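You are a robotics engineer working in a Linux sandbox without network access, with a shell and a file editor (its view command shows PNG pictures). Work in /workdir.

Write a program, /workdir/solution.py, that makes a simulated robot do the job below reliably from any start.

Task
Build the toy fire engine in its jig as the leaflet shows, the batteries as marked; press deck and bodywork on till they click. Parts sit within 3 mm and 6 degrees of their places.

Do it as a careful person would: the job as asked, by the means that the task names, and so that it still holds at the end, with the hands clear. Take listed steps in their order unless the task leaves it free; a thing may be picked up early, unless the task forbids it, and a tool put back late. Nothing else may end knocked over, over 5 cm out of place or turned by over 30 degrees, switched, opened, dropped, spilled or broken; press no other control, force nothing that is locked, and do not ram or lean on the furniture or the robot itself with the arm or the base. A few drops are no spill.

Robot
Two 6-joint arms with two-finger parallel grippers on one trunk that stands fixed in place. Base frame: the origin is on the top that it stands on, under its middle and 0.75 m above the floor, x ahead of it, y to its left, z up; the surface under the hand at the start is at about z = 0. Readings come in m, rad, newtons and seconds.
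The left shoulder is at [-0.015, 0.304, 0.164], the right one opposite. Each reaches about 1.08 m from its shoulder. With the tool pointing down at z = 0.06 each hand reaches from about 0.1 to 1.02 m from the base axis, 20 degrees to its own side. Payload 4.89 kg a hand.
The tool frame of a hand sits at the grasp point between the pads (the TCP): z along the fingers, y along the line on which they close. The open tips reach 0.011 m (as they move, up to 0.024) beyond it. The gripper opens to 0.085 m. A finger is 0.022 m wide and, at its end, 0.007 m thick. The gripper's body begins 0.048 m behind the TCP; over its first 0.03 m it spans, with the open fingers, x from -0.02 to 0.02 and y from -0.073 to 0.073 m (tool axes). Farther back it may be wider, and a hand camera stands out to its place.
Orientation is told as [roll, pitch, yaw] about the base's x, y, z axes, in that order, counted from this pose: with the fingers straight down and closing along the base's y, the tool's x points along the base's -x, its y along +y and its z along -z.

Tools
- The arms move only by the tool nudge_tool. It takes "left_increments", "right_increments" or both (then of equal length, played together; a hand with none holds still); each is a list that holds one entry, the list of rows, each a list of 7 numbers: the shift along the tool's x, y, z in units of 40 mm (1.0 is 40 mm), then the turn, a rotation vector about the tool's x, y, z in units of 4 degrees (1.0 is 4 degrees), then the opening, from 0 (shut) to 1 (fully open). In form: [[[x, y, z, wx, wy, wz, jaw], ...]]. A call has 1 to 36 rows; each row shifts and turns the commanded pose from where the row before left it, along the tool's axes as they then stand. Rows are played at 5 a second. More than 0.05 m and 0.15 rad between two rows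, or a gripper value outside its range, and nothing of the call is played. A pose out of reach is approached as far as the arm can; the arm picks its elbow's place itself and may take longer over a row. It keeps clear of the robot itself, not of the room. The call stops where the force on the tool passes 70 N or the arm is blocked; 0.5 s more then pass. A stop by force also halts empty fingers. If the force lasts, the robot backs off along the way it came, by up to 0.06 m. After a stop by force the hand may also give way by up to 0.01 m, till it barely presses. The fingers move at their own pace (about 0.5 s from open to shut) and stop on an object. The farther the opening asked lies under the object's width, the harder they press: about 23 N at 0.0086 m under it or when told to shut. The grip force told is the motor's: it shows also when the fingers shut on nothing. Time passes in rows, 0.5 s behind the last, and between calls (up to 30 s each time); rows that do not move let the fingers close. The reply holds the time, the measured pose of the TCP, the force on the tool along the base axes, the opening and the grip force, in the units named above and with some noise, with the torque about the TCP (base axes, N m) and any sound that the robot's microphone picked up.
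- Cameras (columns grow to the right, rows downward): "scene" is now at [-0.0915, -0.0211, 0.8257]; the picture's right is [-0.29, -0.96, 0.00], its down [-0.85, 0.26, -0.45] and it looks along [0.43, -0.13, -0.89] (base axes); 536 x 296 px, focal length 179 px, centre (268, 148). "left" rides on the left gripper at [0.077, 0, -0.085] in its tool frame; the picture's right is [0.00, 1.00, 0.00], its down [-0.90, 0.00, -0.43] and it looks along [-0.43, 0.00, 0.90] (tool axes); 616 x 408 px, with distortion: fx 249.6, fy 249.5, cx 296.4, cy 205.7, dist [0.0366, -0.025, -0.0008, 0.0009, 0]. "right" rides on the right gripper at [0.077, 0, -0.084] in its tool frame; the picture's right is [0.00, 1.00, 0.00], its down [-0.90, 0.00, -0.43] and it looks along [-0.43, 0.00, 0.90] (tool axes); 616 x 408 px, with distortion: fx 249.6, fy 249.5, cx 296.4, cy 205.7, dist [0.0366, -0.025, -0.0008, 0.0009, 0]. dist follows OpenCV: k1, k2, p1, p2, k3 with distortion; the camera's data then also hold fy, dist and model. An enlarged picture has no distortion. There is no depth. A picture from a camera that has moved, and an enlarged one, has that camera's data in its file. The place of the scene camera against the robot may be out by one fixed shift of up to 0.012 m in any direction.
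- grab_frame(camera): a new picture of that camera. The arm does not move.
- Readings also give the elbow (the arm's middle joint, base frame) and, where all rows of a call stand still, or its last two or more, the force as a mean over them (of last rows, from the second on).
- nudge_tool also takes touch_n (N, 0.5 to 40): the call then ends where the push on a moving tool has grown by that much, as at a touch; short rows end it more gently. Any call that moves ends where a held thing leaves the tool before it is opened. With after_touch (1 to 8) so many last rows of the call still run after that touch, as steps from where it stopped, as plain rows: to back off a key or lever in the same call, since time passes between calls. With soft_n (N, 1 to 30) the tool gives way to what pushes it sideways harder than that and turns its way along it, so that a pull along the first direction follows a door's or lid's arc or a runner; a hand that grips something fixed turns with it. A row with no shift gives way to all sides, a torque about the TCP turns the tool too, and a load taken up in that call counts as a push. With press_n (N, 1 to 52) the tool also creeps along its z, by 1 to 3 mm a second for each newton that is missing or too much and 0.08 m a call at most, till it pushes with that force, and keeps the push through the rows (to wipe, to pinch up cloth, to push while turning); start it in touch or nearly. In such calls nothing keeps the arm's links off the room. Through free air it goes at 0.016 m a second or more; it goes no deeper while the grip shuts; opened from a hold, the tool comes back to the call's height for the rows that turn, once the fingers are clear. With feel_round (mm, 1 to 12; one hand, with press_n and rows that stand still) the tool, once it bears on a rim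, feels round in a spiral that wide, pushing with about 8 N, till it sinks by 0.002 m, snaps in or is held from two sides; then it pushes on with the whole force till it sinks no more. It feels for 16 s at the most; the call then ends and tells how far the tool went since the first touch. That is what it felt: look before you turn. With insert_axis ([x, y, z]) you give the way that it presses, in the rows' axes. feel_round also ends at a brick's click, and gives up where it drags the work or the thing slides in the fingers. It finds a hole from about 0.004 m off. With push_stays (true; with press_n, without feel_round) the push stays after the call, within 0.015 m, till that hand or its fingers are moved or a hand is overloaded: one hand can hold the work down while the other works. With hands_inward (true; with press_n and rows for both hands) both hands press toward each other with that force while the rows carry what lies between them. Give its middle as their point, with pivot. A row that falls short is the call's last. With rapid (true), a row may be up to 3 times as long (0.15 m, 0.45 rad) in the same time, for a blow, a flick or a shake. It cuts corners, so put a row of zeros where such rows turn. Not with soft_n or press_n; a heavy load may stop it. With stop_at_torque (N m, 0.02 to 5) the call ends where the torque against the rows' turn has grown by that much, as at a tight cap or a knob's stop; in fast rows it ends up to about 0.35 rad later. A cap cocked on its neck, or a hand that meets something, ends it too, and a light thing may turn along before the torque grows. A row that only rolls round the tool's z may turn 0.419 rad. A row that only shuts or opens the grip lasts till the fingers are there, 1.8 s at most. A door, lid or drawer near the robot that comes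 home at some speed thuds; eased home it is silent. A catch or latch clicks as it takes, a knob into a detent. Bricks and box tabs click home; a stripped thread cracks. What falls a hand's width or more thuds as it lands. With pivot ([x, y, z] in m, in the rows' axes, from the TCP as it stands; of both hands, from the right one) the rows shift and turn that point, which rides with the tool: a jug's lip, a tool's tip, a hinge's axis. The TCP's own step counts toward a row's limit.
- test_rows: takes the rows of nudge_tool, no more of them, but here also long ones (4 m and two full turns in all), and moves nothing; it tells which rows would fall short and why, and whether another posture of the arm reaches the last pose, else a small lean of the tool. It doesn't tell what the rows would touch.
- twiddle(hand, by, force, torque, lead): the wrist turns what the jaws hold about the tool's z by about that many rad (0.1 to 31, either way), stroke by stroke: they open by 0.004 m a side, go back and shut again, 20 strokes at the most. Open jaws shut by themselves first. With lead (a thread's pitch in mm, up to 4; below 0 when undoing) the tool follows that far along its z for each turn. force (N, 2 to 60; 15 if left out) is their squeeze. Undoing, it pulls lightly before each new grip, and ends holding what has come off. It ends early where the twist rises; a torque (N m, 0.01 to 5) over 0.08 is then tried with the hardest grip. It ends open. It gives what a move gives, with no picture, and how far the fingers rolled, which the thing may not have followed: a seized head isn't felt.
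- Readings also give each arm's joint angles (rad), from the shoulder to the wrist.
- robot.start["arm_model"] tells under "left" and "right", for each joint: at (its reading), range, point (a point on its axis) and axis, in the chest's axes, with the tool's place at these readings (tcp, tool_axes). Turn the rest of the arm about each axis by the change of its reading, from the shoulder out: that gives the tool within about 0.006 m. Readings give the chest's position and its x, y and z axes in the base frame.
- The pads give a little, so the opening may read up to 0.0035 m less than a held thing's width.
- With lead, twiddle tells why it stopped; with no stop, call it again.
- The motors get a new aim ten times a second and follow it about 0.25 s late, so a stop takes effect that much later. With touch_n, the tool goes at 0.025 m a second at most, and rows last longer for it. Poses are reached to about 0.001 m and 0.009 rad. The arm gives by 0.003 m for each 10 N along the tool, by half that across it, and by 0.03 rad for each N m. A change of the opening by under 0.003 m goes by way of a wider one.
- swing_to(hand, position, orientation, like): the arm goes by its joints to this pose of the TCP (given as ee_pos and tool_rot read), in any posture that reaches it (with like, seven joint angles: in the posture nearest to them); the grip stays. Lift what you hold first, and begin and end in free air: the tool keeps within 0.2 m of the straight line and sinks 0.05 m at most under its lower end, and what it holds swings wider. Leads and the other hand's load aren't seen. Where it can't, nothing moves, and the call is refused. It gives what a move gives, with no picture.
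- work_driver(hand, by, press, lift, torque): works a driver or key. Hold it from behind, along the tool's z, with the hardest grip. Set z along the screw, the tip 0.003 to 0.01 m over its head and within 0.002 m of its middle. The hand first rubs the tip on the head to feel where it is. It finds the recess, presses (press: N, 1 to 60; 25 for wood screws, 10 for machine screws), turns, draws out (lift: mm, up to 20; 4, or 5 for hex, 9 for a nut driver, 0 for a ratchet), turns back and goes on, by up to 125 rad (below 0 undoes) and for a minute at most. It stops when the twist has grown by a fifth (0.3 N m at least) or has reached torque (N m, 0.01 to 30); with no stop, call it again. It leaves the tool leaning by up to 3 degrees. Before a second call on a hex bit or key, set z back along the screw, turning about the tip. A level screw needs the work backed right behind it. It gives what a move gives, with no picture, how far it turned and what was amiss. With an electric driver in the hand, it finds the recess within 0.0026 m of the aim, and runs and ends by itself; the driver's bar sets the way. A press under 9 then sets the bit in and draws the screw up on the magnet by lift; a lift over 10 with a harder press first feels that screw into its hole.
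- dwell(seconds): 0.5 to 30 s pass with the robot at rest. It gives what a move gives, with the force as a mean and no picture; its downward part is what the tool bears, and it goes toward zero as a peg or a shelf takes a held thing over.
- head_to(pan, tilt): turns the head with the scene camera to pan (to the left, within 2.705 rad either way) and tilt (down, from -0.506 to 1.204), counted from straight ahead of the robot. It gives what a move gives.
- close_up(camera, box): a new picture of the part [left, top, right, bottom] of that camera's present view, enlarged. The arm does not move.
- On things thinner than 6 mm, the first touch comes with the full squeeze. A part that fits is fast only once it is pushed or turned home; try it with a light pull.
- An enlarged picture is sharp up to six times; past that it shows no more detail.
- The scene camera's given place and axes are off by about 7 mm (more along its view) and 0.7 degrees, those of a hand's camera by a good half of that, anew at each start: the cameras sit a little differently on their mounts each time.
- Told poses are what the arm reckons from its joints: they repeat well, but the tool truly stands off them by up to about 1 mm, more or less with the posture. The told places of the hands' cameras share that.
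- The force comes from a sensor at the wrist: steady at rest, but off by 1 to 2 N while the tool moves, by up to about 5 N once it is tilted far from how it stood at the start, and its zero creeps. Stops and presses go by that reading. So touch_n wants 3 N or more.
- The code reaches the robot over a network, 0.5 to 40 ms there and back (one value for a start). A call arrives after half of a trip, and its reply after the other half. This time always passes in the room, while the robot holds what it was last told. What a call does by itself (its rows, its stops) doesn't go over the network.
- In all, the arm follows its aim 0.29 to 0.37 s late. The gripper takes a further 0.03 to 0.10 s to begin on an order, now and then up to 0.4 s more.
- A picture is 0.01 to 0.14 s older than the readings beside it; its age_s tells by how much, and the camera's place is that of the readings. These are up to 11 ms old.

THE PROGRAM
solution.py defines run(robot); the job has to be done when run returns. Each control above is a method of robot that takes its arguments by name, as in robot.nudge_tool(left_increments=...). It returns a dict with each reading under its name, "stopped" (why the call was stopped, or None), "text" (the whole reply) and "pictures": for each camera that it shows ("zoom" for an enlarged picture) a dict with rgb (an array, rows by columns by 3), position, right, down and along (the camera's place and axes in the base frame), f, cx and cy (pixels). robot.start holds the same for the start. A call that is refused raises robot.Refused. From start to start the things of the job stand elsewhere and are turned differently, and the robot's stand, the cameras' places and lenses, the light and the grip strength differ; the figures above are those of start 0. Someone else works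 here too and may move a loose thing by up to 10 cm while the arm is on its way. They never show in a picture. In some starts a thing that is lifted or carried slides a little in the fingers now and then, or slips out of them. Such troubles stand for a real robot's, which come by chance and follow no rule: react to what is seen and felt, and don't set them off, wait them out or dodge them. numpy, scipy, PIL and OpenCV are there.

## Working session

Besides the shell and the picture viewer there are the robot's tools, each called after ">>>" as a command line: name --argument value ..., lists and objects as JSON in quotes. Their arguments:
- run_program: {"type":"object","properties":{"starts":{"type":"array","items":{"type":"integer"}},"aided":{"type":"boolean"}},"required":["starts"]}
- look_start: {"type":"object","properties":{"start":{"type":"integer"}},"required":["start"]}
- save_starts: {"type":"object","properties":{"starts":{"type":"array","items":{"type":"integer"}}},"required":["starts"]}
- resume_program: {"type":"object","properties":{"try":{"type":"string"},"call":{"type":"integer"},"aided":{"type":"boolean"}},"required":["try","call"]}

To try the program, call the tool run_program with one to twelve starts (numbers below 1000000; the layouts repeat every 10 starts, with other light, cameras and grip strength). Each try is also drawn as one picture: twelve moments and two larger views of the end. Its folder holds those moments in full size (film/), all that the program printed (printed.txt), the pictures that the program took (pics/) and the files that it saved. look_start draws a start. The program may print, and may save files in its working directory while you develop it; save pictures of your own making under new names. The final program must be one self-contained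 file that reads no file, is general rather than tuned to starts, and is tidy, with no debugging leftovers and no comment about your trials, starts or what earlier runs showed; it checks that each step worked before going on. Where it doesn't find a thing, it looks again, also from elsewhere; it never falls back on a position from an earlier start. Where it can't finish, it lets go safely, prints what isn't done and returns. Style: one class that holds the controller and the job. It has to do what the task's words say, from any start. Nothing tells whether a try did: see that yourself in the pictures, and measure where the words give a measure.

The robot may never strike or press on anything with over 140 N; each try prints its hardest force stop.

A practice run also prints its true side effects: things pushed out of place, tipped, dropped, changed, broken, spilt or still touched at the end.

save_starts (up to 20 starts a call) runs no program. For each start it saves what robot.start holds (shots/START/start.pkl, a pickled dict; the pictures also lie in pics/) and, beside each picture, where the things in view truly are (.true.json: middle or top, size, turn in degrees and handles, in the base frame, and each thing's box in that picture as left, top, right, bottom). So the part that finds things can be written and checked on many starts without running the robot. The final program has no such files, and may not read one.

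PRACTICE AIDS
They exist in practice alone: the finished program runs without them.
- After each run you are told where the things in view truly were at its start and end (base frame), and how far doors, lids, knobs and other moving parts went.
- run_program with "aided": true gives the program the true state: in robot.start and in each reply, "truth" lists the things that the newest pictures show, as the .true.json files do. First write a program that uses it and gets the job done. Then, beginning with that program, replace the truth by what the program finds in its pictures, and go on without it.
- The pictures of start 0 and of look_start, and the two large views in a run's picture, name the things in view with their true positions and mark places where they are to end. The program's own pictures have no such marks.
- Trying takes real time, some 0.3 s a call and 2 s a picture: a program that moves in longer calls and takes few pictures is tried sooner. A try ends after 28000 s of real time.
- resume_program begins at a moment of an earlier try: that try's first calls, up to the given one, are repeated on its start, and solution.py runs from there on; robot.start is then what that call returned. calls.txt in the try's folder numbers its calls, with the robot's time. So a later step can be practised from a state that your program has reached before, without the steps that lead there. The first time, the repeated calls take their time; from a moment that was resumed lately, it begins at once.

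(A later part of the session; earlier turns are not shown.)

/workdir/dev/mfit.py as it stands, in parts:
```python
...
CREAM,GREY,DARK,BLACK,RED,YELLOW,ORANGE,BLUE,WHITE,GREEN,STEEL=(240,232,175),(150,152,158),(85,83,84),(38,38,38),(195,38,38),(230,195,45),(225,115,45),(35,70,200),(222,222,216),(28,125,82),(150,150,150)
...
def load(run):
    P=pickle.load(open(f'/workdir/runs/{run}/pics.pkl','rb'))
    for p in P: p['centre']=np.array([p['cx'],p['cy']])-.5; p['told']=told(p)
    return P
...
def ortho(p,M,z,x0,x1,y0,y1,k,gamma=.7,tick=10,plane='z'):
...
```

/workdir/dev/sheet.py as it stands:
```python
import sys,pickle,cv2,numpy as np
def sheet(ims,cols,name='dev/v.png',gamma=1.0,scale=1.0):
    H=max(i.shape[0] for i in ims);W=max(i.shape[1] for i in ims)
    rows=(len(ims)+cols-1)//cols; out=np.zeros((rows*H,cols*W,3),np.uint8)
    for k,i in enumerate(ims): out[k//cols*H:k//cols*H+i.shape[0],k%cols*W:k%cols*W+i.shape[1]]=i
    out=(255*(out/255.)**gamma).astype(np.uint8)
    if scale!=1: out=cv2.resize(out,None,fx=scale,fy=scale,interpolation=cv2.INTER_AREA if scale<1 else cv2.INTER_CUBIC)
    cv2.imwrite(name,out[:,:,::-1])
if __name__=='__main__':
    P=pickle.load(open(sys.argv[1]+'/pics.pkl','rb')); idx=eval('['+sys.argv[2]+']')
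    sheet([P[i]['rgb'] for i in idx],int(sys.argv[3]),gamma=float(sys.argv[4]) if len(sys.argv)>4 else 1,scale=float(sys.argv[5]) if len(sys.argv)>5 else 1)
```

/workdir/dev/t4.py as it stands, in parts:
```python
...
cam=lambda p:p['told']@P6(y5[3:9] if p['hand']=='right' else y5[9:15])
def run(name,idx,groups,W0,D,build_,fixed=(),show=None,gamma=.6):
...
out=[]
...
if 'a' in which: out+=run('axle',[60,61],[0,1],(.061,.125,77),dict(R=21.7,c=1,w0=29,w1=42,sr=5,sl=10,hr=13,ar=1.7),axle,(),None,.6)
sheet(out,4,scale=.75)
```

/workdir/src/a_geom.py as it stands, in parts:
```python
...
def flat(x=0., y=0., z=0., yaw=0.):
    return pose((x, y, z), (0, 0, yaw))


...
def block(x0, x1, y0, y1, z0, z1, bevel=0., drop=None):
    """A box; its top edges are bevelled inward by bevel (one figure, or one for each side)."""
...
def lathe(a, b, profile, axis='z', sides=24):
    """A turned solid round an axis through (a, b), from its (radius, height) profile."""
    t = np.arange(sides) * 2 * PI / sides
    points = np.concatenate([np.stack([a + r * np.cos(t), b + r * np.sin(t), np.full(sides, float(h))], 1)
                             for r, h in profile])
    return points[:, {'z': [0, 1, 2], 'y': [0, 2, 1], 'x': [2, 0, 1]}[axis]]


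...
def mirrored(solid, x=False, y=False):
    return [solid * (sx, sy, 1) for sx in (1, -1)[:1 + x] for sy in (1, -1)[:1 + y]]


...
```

>>> run_program --starts '[3]'

```text
start 3: the program ran to its end; ended at 41 s after 56 calls; force stops 0; side effects: none; picture: runs/006_start3/film.png
truly, at the start (base frame, m): chassis middle [0.262, 0.386, 0.015], turned -82.0 degrees; wheel axle middle [0.509, 0.48, 0.022], turned 18.0 degrees; wheel axle middle [0.041, 0.25, 0.022], turned -146.0 degrees; wheel axle middle [0.061, 0.125, 0.022], turned 77.0 degrees; drive gearbox middle [0.376, 0.102, 0.011], turned -89.0 degrees; penlight battery middle [0.463, 0.204, 0.012], turned 8.0 degrees; penlight battery middle [0.47, 0.158, 0.012], turned 8.0 degrees; bench seat middle [0.085, 0.026, 0.017], turned -8.0 degrees; hose reel middle [0.555, 0.275, 0.01], turned 172.0 degrees; hose reel middle [0.521, -0.338, 0.01], turned 98.0 degrees; deck middle [0.223, -0.346, 0.018], turned -106.0 degrees; cab middle [0.479, -0.456, 0.029], turned -49.0 degrees; light bar middle [0.29, -0.167, 0.008], turned -95.0 degrees; tank body middle [0.428, -0.225, 0.029], turned -79.0 degrees; turntable middle [0.192, -0.033, 0.012], turned -40.0 degrees; ladder middle [0.42, -0.1, 0.006], turned -169.0 degrees
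truly, at the end (base frame, m): chassis middle [0.262, 0.386, 0.015], turned -82.0 degrees; wheel axle middle [0.509, 0.48, 0.022], turned 18.0 degrees; wheel axle middle [0.041, 0.25, 0.022], turned -146.0 degrees; wheel axle middle [0.061, 0.125, 0.022], turned 77.0 degrees; drive gearbox middle [0.376, 0.102, 0.011], turned -89.0 degrees; penlight battery middle [0.463, 0.204, 0.012], turned 8.0 degrees; penlight battery middle [0.47, 0.158, 0.012], turned 8.0 degrees; bench seat middle [0.085, 0.026, 0.017], turned -8.0 degrees; hose reel middle [0.555, 0.275, 0.01], turned 172.0 degrees; hose reel middle [0.521, -0.338, 0.01], turned 98.0 degrees; deck middle [0.223, -0.346, 0.018], turned -106.0 degrees; cab middle [0.479, -0.456, 0.029], turned -49.0 degrees; light bar middle [0.29, -0.167, 0.008], turned -95.0 degrees; tank body middle [0.428, -0.225, 0.029], turned -79.0 degrees; turntable middle [0.192, -0.033, 0.012], turned -40.0 degrees; ladder middle [0.42, -0.1, 0.006], turned -169.0 degrees
p right 0.06 0.06 0.1 [0.5, -0.2, 0.4] None 
grip right 0.04 0.04 0.1 [0.2, 0.0, 0.1] None 
grip right 0.025 0.0252 0.1 [0.6, -0.1, 0.4] None 
grip right 0.012 0.012 0.2 [0.3, -0.1, 0.5] None 
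grip right 0 0.0 33.2 [0.4, 0.2, 0.3] None 
move right [ 0.13 -0.12  0.  ] err [-0.1  0.9 24.1] 0.0055 rows 18 t 18.2 dt 1.0 F [0.5, 0.0, 0.7] stopped in row 8 (right hand): the force on the tool changed by as much as was asked; the commanded pose now lies on the row's line, as far along as the tool got stopped in row 8 (right hand): the force on the tool changed by as much as was asked; the commanded pose now lies on the row's line, as far along as the tool got
 [0.1299, -0.1191, 0.0241] 0.0
[0.1299, -0.1192, 0.0241] [0.1, -0.3, 0.4]
move right [ 0.13 -0.12  0.  ] err [ 0.6  0.1 23.7] 0.002 rows 18 t 22.9 dt 0.9 F [0.3, -0.1, 0.5] stopped in row 8 (right hand): the force on the tool changed by as much as was asked; the commanded pose now lies on the row's line, as far along as the tool got stopped in row 8 (right hand): the force on the tool changed by as much as was asked; the commanded pose now lies on the row's line, as far along as the tool got
 [0.1306, -0.1199, 0.0237] 0.03
[0.1305, -0.12, 0.0237] [0.3, 0.0, 0.8]
move right [ 0.13 -0.12  0.  ] err [ 0.   0.9 20. ] 0.002 rows 18 t 28.0 dt 1.4 F [-0.5, 0.2, 1.1] stopped in row 10 (right hand): the force on the tool changed by as much as was asked; the commanded pose now lies on the row's line, as far along as the tool got stopped in row 10 (right hand): the force on the tool changed by as much as was asked; the commanded pose now lies on the row's line, as far along as the tool got
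 [0.13, -0.1191, 0.02] 0.056
[0.13, -0.1191, 0.02] [-0.5, -0.1, 0.9]
move right [ 0.13 -0.12  0.  ] err [ 0.  -0.4 11.1] 0.003 rows 18 t 34.0 dt 1.7 F [0.6, 0.1, 1.3] stopped in row 15 (right hand): the force on the tool changed by as much as was asked; the commanded pose now lies on the row's line, as far along as the tool got stopped in row 15 (right hand): the force on the tool changed by as much as was asked; the commanded pose now lies on the row's line, as far along as the tool got
 [0.13, -0.1204, 0.0111] 0.0852
[0.13, -0.1204, 0.0111] [0.3, 0.2, 1.0]
move right [ 0.13 -0.12  0.2 ] err [-1.3 -0.6 -0.3] 0.0022 rows 4 t 36.5 dt 0.6 F [-0.3, 0.0, 0.6] None 
[0.1291, -0.1203, 0.2] [-0.003, 0.004, 1.0]
[0.1291, -0.1203, 0.2] [-0.003, 0.004, 1.0]
[0.1291, -0.1203, 0.2] [-0.003, 0.004, 1.0]
[0.1291, -0.1203, 0.2] [-0.003, 0.004, 1.0]
```

```bash
cd /workdir; grep -v '^grip\|^move\|^\[\|^ \[' runs/006_start3/printed.txt | cut -c1-420; cat > dev/t6.py <<'E'
import sys; sys.path.insert(0,'dev')
from mfit import *
P=load('006_start3'); y=pickle.load(open('dev/cal5.pkl','rb'))
for p in P:
    Tl=np.eye(4); Tl[:3,3],Tl[:3,:3]=p['tool']; print(p['w'],np.round(inv(Tl)@p['told'],4)[:3].tolist())
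sheet([P[i]['rgb'] for i in (0,2,4)],3,gamma=.5)
E
python3 dev/t6.py
```

```text
0 0.15 right hand would fall short: row 3, 4, 5, 6 (row 3: the arm would meet the robot's body; short by 0.005 m and 0.0 rad; no clear posture reaches the last pose from here; it does with the tool turned by [-0.367, 0.367, 0.0] rad about the base axes)
0 0.17 right hand would fall short: row 4, 5, 6 (row 4: the arm would meet the robot's body; short by 0.082 m and 0.0 rad; no clear posture reaches the last pose from here; it does with the tool turned by [-0.367, 0.367, 0.0] rad about the base axes)
0 0.19 right hand would fall short: row 5, 6 (row 5: the arm would meet the robot's body; short by 0.051 m and 0.0 rad; another posture of the arm reaches the last pose)
0 0.21 right hand would fall short: row 6 (row 6: the arm would meet the robot's body; short by 0.035 m and 0.0 rad; no clear posture reaches the last pose from here; it does with the tool turned by [-0.192, 0.192, 0.0] rad about the base axes)
0 0.23 right hand would fall short: row 6 (row 6: the arm would meet the robot's body; short by 0.019 m and 0.0 rad; no clear posture reaches the last pose from here; it does with the tool turned by [-0.192, 0.192, 0.0] rad about the base axes)
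0 0.25 every row is in reach
90 0.15 right hand would fall short: row 4, 5, 6 (row 4: the arm would meet the robot's body; short by 0.088 m and 0.0 rad; no clear posture reaches the last pose from here)
90 0.17 right hand would fall short: row 4, 5, 6 (row 4: the arm would meet the robot's body; short by 0.067 m and 0.0 rad; no clear posture reaches the last pose from here; it does with the tool turned by [-0.367, 0.367, 0.0] rad about the base axes)
90 0.19 right hand would fall short: row 5, 6 (row 5: the arm would meet the robot's body; short by 0.039 m and 0.0 rad; another posture of the arm reaches the last pose)
90 0.21 right hand would fall short: row 6 (row 6: the arm would meet the robot's body; short by 0.035 m and 0.0 rad; no clear posture reaches the last pose from here; it does with the tool turned by [-0.192, -0.192, 0.0] rad about the base axes)
90 0.23 right hand would fall short: row 6 (row 6: the arm would meet the robot's body; short by 0.019 m and 0.0 rad; no clear posture reaches the last pose from here; it does with the tool turned by [-0.192, -0.192, 0.0] rad about the base axes)
90 0.25 every row is in reach
-90 0.15 right hand would fall short: row 4, 5, 6 (row 4: the arm would meet the robot's body; short by 0.088 m and 0.0 rad; no clear posture reaches the last pose from here)
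-90 0.17 right hand would fall short: row 4, 5, 6 (row 4: the arm would meet the robot's body; short by 0.067 m and 0.0 rad; no clear posture reaches the last pose from here; it does with the tool turned by [0.0, 0.524, 0.0] rad about the base axes)
-90 0.19 right hand would fall short: row 5, 6 (row 5: the arm would meet the robot's body; short by 0.04 m and 0.0 rad; no clear posture reaches the last pose from here; it does with the tool turned by [0.0, 0.262, 0.0] rad about the base axes)
-90 0.21 right hand would fall short: row 6 (row 6: the arm would meet the robot's body; short by 0.035 m and 0.0 rad; no clear posture reaches the last pose from here; it does with the tool turned by [0.0, 0.262, 0.0] rad about the base axes)
-90 0.23 right hand would fall short: row 6 (row 6: the arm would meet the robot's body; short by 0.019 m and 0.0 rad; no clear posture reaches the last pose from here; it does with the tool turned by [0.0, 0.262, 0.0] rad about the base axes)
-90 0.25 every row is in reach
170 0.15 right hand would fall short: row 2, 3, 4, 5, 6 (row 2: joint 6 at its end (1 is at the shoulder); short by 0.002 m and 0.349 rad; no clear posture reaches the last pose from here; it does with the tool turned by [-0.524, 0.087, 0.0] rad about the base axes)
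170 0.17 right hand would fall short: row 2, 3, 4, 5, 6 (row 2: joint 6 at its end (1 is at the shoulder); short by 0.002 m and 0.349 rad; no clear posture reaches the last pose from here; it does with the tool turned by [-0.262, 0.052, 0.0] rad about the base axes)
170 0.19 right hand would fall short: row 2, 3, 4, 5, 6 (row 2: joint 6 at its end (1 is at the shoulder); short by 0.002 m and 0.349 rad; another posture of the arm reaches the last pose)
170 0.21 right hand would fall short: row 2, 3, 4, 5, 6 (row 2: joint 6 at its end (1 is at the shoulder); short by 0.002 m and 0.349 rad; no clear posture reaches the last pose from here; it does with the tool turned by [-0.209, -0.157, 0.0] rad about the base axes)
170 0.23 right hand would fall short: row 2, 3, 4, 5, 6 (row 2: joint 6 at its end (1 is at the shoulder); short by 0.002 m and 0.349 rad; no clear posture reaches the last pose from here; it does with the tool turned by [-0.209, -0.157, 0.0] rad about the base axes)
170 0.25 right hand would fall short: row 2, 3, 4, 5, 6 (row 2: joint 6 at its end (1 is at the shoulder); short by 0.002 m and 0.349 rad; another posture of the arm reaches the last pose)
dict_keys(['stopped', 'text', 'right hand would fall short', 'pictures']) 6.2551140785217285
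0.0852 [[0.0008, -0.903, -0.4297, 0.0767], [1.0, 0.0009, -0.0002, -0.0001], [0.0006, -0.4297, 0.903, -0.0855]]
0.06 [[0.0007, -0.903, -0.4297, 0.0767], [1.0, 0.0009, -0.0003, -0.0001], [0.0006, -0.4297, 0.903, -0.0855]]
0.04 [[0.0007, -0.903, -0.4297, 0.0767], [1.0, 0.0009, -0.0002, -0.0001], [0.0006, -0.4297, 0.903, -0.0855]]
0.0252 [[0.0008, -0.903, -0.4297, 0.0767], [1.0, 0.0009, -0.0002, -0.0001], [0.0006, -0.4297, 0.903, -0.0855]]
0.012 [[0.0008, -0.903, -0.4297, 0.0767], [1.0, 0.0009, -0.0002, -0.0], [0.0006, -0.4297, 0.903, -0.0854]]
0.0 [[0.0007, -0.903, -0.4296, 0.0767], [1.0, 0.0009, -0.0002, -0.0], [0.0005, -0.4296, 0.903, -0.0855]]
```

View /workdir/dev/v.png

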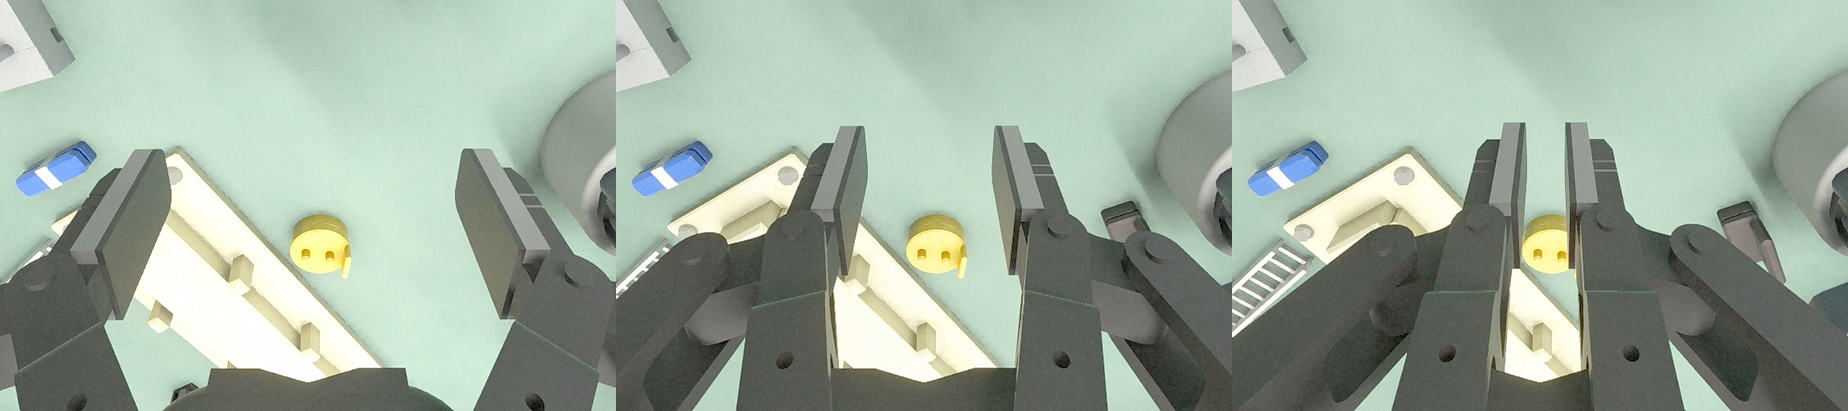

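```bash
cd /workdir
python3 - <<'E'
s=open('dev/t4.py').read()
s=s.replace("sheet(out,4","""def batt():
    G=[lathe(s*by,z,[(r,x0),(r,xs)],'x') for s in(1,-1)]; Wh=[q for s in (1,-1) for q in (lathe(s*by,z,[(r,xs),(r,x1)],'x'),lathe(s*by,z,[(2.7,x1),(2.7,x2)],'x'))]
    R=[block(r0,r1,-rw,rw,0,rh,1)]
    for s in (1,-1): R+=mirrored(block(-gl,gl,by+s*gi,by+s*go,rh,gh,.7),y=True)
    return [(GREEN,G),(WHITE,Wh),(CREAM,R)]
if 'p' in which: out+=run('batt',[46,47,48],[0,1,2],(.4665,.181,8),dict(by=23,z=12,r=7,x0=-25,xs=10,x1=24,x2=25,r0=-20,r1=20,rw=37,rh=5,gl=18,gi=7.5,go=11,gh=8),batt,('x0',),None,1)
if 'p' in which:
    out+=[ortho(P[78],inv(cam(P[78]))@flat(.37,.30,0,-np.pi/2),5,-125,125,-80,80,2.4,1,20),P[79]['rgb']]
    F=load('006_start3')
    for i in (0,3):
        p=F[i]; Tl=np.eye(4); Tl[:3,3],Tl[:3,:3]=p['tool']; M=inv(cam(p))@Tl
        out.append(ortho(p,M,p['w']*500,-30,30,-45,30,5.4,.45,10,'y') if i==0 else ortho(p,M,11,-50,50,-40,30,5.8,.45,10,'x'))
sheet(out,4""").replace("scale=.75","scale=.75 if 'p' not in which else .8")
open('dev/t4.py','w').write(s)
E
python3 dev/t4.py p
```

```text
med|res| [0.11, 0.21, 0.2]
batt {'by': 23.1, 'z': 11.48, 'r': 6.93, 'x0': -25.0, 'xs': 9.46, 'x1': 23.2, 'x2': 23.86, 'r0': -20.46, 'r1': 19.56, 'rw': 36.94, 'rh': 4.48, 'gl': 18.59, 'gi': 6.79, 'go': 9.03, 'gh': 6.57} [-0.05  0.35  0.42]
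```

View /workdir/dev/v.png

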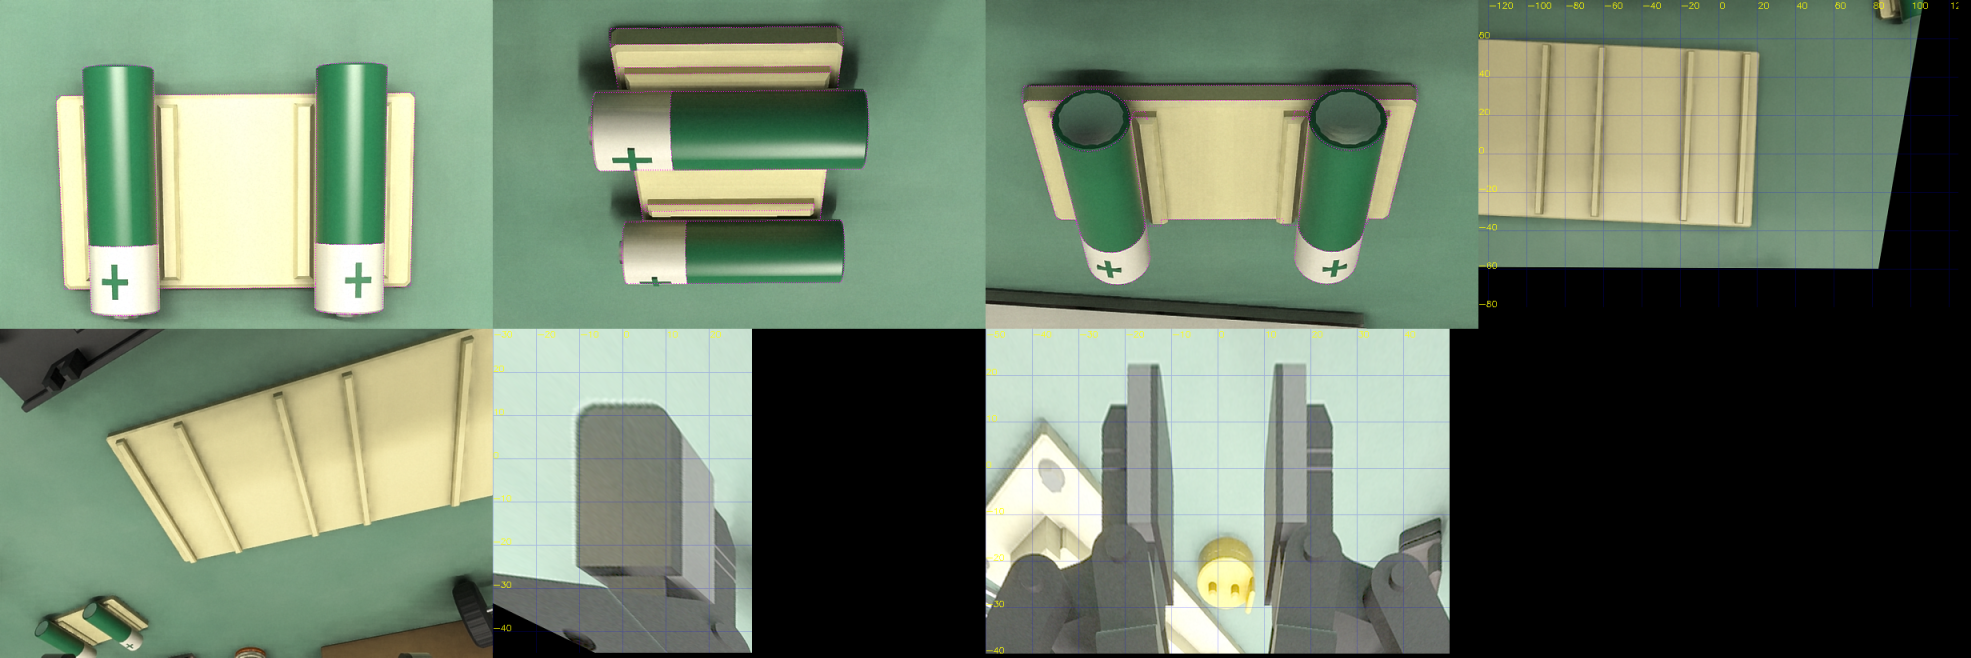

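```bash
cd /workdir; ls . dev src runs
```

```text
.:
dev
pics
runs
shots
solution.py
src
start0

dev:
__pycache__
cal5.pkl
lay.py
lefts.png
mfit.py
rights.png
scenes.png
sheet.py
t1.py
t2.py
t3.py
t4.py
t5.py
t6.py
v.png
vis0.py
xl.py

runs:
002_start1
003_start3
004_start3
005_start3
006_start3

src:
a_geom.py
c_vision.py
```

>>> save_starts --starts '[10,11,12,13,14,15,16,17,18,19,20,21,22,23,24,25,26,27,28,29]'

```text
shots/10: start.pkl, pics/000_scene.true.json, pics/000_right.true.json, pics/000_left.true.json
shots/11: start.pkl, pics/000_scene.true.json, pics/000_right.true.json, pics/000_left.true.json
shots/12: start.pkl, pics/000_scene.true.json, pics/000_right.true.json, pics/000_left.true.json
shots/13: start.pkl, pics/000_scene.true.json, pics/000_right.true.json, pics/000_left.true.json
shots/14: start.pkl, pics/000_scene.true.json, pics/000_right.true.json, pics/000_left.true.json
shots/15: start.pkl, pics/000_scene.true.json, pics/000_right.true.json, pics/000_left.true.json
shots/16: start.pkl, pics/000_scene.true.json, pics/000_right.true.json, pics/000_left.true.json
shots/17: start.pkl, pics/000_scene.true.json, pics/000_right.true.json, pics/000_left.true.json
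shots/18: start.pkl, pics/000_scene.true.json, pics/000_right.true.json, pics/000_left.true.json
shots/19: start.pkl, pics/000_scene.true.json, pics/000_right.true.json, pics/000_left.true.json
shots/20: start.pkl, pics/000_scene.true.json, pics/000_right.true.json, pics/000_left.true.json
shots/21: start.pkl, pics/000_scene.true.json, pics/000_right.true.json, pics/000_left.true.json
shots/22: start.pkl, pics/000_scene.true.json, pics/000_right.true.json, pics/000_left.true.json
shots/23: start.pkl, pics/000_scene.true.json, pics/000_right.true.json, pics/000_left.true.json
shots/24: start.pkl, pics/000_scene.true.json, pics/000_right.true.json, pics/000_left.true.json
shots/25: start.pkl, pics/000_scene.true.json, pics/000_right.true.json, pics/000_left.true.json
shots/26: start.pkl, pics/000_scene.true.json, pics/000_right.true.json, pics/000_left.true.json
shots/27: start.pkl, pics/000_scene.true.json, pics/000_right.true.json, pics/000_left.true.json
shots/28: start.pkl, pics/000_scene.true.json, pics/000_right.true.json, pics/000_left.true.json
shots/29: start.pkl, pics/000_scene.true.json, pics/000_right.true.json, pics/000_left.true.json
```

```bash
cd /workdir && ls -la . src dev runs && cat src/a_geom.py src/c_vision.py
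```

```text
.:
total 40
drwxr-xr-x  8 agent agent 4096 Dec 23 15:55 .
drwxr-xr-x 22 root  root  4096 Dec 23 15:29 ..
drwxr-xr-x  3 agent agent 4096 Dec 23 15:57 dev
drwxr-xr-x  2 agent agent 4096 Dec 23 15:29 pics
drwxr-xr-x  7 agent agent 4096 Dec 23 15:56 runs
drwxr-xr-x 32 agent agent 4096 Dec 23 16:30 shots
-rw-r--r--  1 agent agent 1493 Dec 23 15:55 solution.py
drwxr-xr-x  2 agent agent 4096 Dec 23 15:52 src
drwxr-xr-x  3 agent agent 4096 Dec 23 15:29 start0

dev:
total 13312
drwxr-xr-x 3 agent agent    4096 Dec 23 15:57 .
drwxr-xr-x 8 agent agent    4096 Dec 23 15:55 ..
drwxr-xr-x 2 agent agent    4096 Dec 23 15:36 __pycache__
-rw-r--r-- 1 agent agent     268 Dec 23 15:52 cal5.pkl
-rw-r--r-- 1 agent agent     912 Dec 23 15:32 lay.py
-rw-r--r-- 1 agent agent 3622867 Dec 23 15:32 lefts.png
-rw-r--r-- 1 agent agent    3460 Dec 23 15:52 mfit.py
-rw-r--r-- 1 agent agent 3545183 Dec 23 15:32 rights.png
-rw-r--r-- 1 agent agent 5006160 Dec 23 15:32 scenes.png
-rw-r--r-- 1 agent agent     804 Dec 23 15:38 sheet.py
-rw-r--r-- 1 agent agent     351 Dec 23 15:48 t1.py
-rw-r--r-- 1 agent agent    2184 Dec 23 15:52 t2.py
-rw-r--r-- 1 agent agent     530 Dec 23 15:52 t3.py
-rw-r--r-- 1 agent agent    6526 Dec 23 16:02 t4.py
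-rw-r--r-- 1 agent agent     189 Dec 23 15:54 t5.py
-rw-r--r-- 1 agent agent     285 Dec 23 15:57 t6.py
-rw-r--r-- 1 agent agent 1372782 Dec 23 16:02 v.png
-rw-r--r-- 1 agent agent    6372 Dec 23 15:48 vis0.py
-rw-r--r-- 1 agent agent    4652 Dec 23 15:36 xl.py

runs:
total 28
drwxr-xr-x 7 agent agent 4096 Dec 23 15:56 .
drwxr-xr-x 8 agent agent 4096 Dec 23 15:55 ..
drwxr-xr-x 3 agent agent 4096 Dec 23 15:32 002_start1
drwxr-xr-x 4 agent agent 4096 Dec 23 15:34 003_start3
drwxr-xr-x 4 agent agent 4096 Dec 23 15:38 004_start3
drwxr-xr-x 4 agent agent 4096 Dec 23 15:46 005_start3
drwxr-xr-x 4 agent agent 4096 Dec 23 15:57 006_start3

src:
total 20
drwxr-xr-x 2 agent agent 4096 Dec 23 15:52 .
drwxr-xr-x 8 agent agent 4096 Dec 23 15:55 ..
-rw-r--r-- 1 agent agent 3569 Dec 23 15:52 a_geom.py
-rw-r--r-- 1 agent agent 5312 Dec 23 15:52 c_vision.py
import itertools

import cv2
import numpy as np
from numpy.linalg import inv, norm
from scipy.spatial import ConvexHull

MM = 1e-3
PI = np.pi


# ---------------------------------------------------------------- poses (4 x 4 matrices)

def pose(xyz=(0, 0, 0), turn=(0, 0, 0)):
    m = np.eye(4)
    m[:3, :3] = cv2.Rodrigues(np.array(turn, float))[0]
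    m[:3, 3] = xyz
    return m


def flat(x=0., y=0., z=0., yaw=0.):
    return pose((x, y, z), (0, 0, yaw))


def moved(m, points):
    return np.asarray(points) @ m[:3, :3].T + m[:3, 3]


def turn_of(m):
    return cv2.Rodrigues(np.ascontiguousarray(m[:3, :3]))[0].ravel()


def yaw_of(m):
    """Heading of a part or of the tool, told by its y axis."""
    return np.arctan2(-m[0, 1], m[1, 1])


def wrap(angle):
    return (angle + PI) % (2 * PI) - PI


def shifted(m, xyz):
    return pose(xyz) @ m


# ---------------------------------------------------------------- shapes from convex solids (mm)

def block(x0, x1, y0, y1, z0, z1, bevel=0., drop=None):
    """A box; its top edges are bevelled inward by bevel (one figure, or one for each side)."""
    b = np.broadcast_to(bevel, 4)
    drop = b.max() if drop is None else drop
    points = list(itertools.product((x0, x1), (y0, y1), (z0, z1 - drop)))
    if drop:
        points += itertools.product((x0 + b[0], x1 - b[1]), (y0 + b[2], y1 - b[3]), (z1,))
    return np.array(points, float)


def rounded(x0, x1, y0, y1, z0, z1, c):
    """A box with all its edges chamfered by c."""
    corners = np.array(list(itertools.product((x0, x1), (y0, y1), (z0, z1))), float)
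    inward = np.sign(corners.mean(0) - corners) * c
    return np.concatenate([corners + inward * (1 - axis) for axis in np.eye(3)])


def lathe(a, b, profile, axis='z', sides=24):
    """A turned solid round an axis through (a, b), from its (radius, height) profile."""
    t = np.arange(sides) * 2 * PI / sides
    points = np.concatenate([np.stack([a + r * np.cos(t), b + r * np.sin(t), np.full(sides, float(h))], 1)
                             for r, h in profile])
    return points[:, {'z': [0, 1, 2], 'y': [0, 2, 1], 'x': [2, 0, 1]}[axis]]


def peg(x, y, z0, z1, radius, tip=1.):
    return lathe(x, y, [(radius, z0), (radius, z1 - 1.5 * tip), (radius - tip, z1)], sides=18)


def mirrored(solid, x=False, y=False):
    return [solid * (sx, sy, 1) for sx in (1, -1)[:1 + x] for sy in (1, -1)[:1 + y]]


def shape(*groups):
    """Faces and edges of a thing, from (colour, [solid, ...]) groups."""
    corners, edges, flanks, planes, first, colours = [], [], [], [], [], []
    for colour, solids in groups:
        for points in solids:
            hull = ConvexHull(points)
            eq = hull.equations
            offset = sum(map(len, corners))
            for i, (triangle, beside) in enumerate(zip(hull.simplices, hull.neighbors)):
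                for j in range(3):
                    if beside[j] > i and eq[i, :3] @ eq[beside[j], :3] < .9999:
                        edges.append(np.delete(triangle, j) + offset)
                        flanks.append((eq[i, :3], eq[beside[j], :3]))
            faces = eq[np.unique(np.round(eq, 4) + 0., axis=0, return_index=True)[1]]
            first.append(sum(map(len, planes)))
            planes.append(faces * (1, 1, 1, MM))
            colours += [colour] * len(faces)
            corners.append(points * MM)
    return dict(solids=corners, corners=np.concatenate(corners), edges=np.array(edges), flanks=np.array(flanks),
                planes=np.concatenate(planes), first=np.array(first), colours=np.array(colours, float))


# ---------------------------------------------------------------- fitting shapes to pictures

def tone(rgb):
    """Brightness and two hues on a log scale, so that steps do not depend on exposure or colour cast."""
    mix = np.array([[.33, 1.4, 0], [.34, -1.4, -.7], [.33, 0, .7]], np.float32)
    return np.log(np.asarray(rgb, np.float32) + 16) @ mix


def project(view, points):
    """Pixels of points given in the camera's frame."""
    return view['f'] * points[..., :2] / np.maximum(points[..., 2:], 1e-3) + view['centre']


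def rays(view, pixels):
    xy = (np.asarray(pixels, float) - view['centre']) / view['f']
    return np.concatenate([xy, np.ones_like(xy[..., :1])], -1)


def cast(camera, scene, directions):
    """Depth and expected colour along rays of the camera, in a scene of (shape, pose) on the mat."""
    depth = np.full(len(directions), np.inf)
    colour = np.tile(np.array(MAT, float), (len(directions), 1))
    for body, place in scene:
        local = inv(place) @ camera
        planes = body['planes']
        way = directions @ local[:3, :3].T
        shade = .55 + .45 * np.clip(planes[:, :3] @ place[2, :3], -.3, 1)
        for solid, a, b in zip(body['solids'], body['first'], [*body['first'][1:], len(planes)]):
            seen = (solid - local[:3, 3]) @ local[:3, :3]
            seen = seen[:, :2] / np.maximum(seen[:, 2:], 1e-3)
            near = np.flatnonzero(((directions[:, :2] >= seen.min(0)) & (directions[:, :2] <= seen.max(0))).all(1))
            if not len(near):
                continue
            slope = way[near] @ planes[a:b, :3].T + 1e-12
            t = -(planes[a:b, :3] @ local[:3, 3] + planes[a:b, 3]) / slope
            entry = np.where(slope < 0, t, -1)
            face, entry = entry.argmax(1) + a, entry.max(1)
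            hit = (entry > 0) & (entry < np.where(slope > 0, t, np.inf).min(1)) & (entry < depth[near])
            depth[near[hit]] = entry[hit]
            colour[near[hit]] = body['colours'][face[hit]] * shade[face[hit], None]
    return depth, colour


def visible_edges(view, camera, body, place, others=(), spacing=5., width=.8):
    """Points on the edges that the camera should see, each with its direction and its expected colour step."""
    to_camera = inv(camera) @ place
    a, b = body['corners'][body['edges'].T]
    facing = np.einsum('ekj,ej->ek', body['flanks'], inv(to_camera)[:3, 3] - a) > 0
    sharp = body['flanks'].prod(1).sum(1) < .92
    edge = np.flatnonzero((facing[:, 0] != facing[:, 1]) | (sharp & facing.all(1)))
    ends = project(view, moved(to_camera, [a[edge], b[edge]]))
    length = norm(ends[1] - ends[0], axis=1) + 1e-9
    count = np.clip(np.round(length / spacing), 1, 300).astype(int)
    of = np.repeat(np.arange(len(edge)), count)
    along = (np.arange(len(of)) - (np.cumsum(count) - count)[of] + .5) / count[of]
    points = a[edge[of]] + (b - a)[edge[of]] * along[:, None]
    seen = moved(to_camera, points)
    pixels = project(view, seen)
    inside = (seen[:, 2] > .03) & ((pixels > 3) & (pixels < np.array(view['rgb'].shape[1::-1]) - 4)).all(1)
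    of, along, points, seen, pixels = (v[inside] for v in (of, along, points, seen, pixels))
    across = ((ends[1] - ends[0]) / length[:, None])[of] @ np.array([[0, 1], [-1, 0]])
    sides = np.concatenate([pixels + k * width * across for k in (-1, 0, 1)])
    depth, colour = cast(camera, [(body, place), *others], rays(view, sides))
    colour = tone(colour).reshape(3, -1, 3)
    step = colour[2] - colour[0]
    contrast = norm(step, axis=1)
    keep = (depth.reshape(3, -1)[1] > seen[:, 2] - .3 * MM) & (contrast > .15)
    weight = np.minimum(1, length / count / spacing)[of] * np.minimum(1, contrast / .5)
    found = dict(edge=edge[of], along=along, points=points, pixels=pixels, across=across, weight=weight,
                 step=step / (contrast[:, None] + 1e-9), contrast=contrast)
    return {key: value[keep] for key, value in found.items()}


def edge_profiles(view, edges, reach):
    """How strongly the picture steps as expected, at each whole pixel from -reach to reach across the edges."""
    if 'tone' not in view:
        view['tone'] = cv2.GaussianBlur(tone(view['rgb']), (0, 0), .7)
    offsets = np.arange(-reach - 1, reach + 2)
    lengthwise = edges['across'] @ np.array([[0, 1], [-1, 0]])
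    total = 0
    for k in (-1.5, 0, 1.5):
        xy = ((edges['pixels'] + k * lengthwise)[:, None] + offsets[:, None] * edges['across'][:, None])
        total = total + cv2.remap(view['tone'], xy.astype(np.float32), None, cv2.INTER_LINEAR,
                                  borderMode=cv2.BORDER_REPLICATE)
    return np.einsum('nkc,nc->nk', total[:, 2:] - total[:, :-2], edges['step']) / 3


def edge_offsets(view, edges, reach):
    """For each edge point, how far off (pixels) the matching step lies and how clear it is (0 to 1)."""
    g = edge_profiles(view, edges, reach + 1)
    offsets = np.arange(-reach, reach + 1)
    left, mid, right = g[:, :-2], g[:, 1:-1], g[:, 2:]
    clear = np.where((mid >= left) & (mid > right) & (mid > .04), mid / (np.abs(mid) + .15), 0)
    at = np.arange(len(g)), (clear * np.exp(-(offsets / reach) ** 2)).argmax(1)
    fraction = .5 * (left - right)[at] / np.minimum((left - 2 * mid + right)[at], -1e-6)
    return offsets[at[1]] + np.clip(fraction, -1, 1), clear[at]
```

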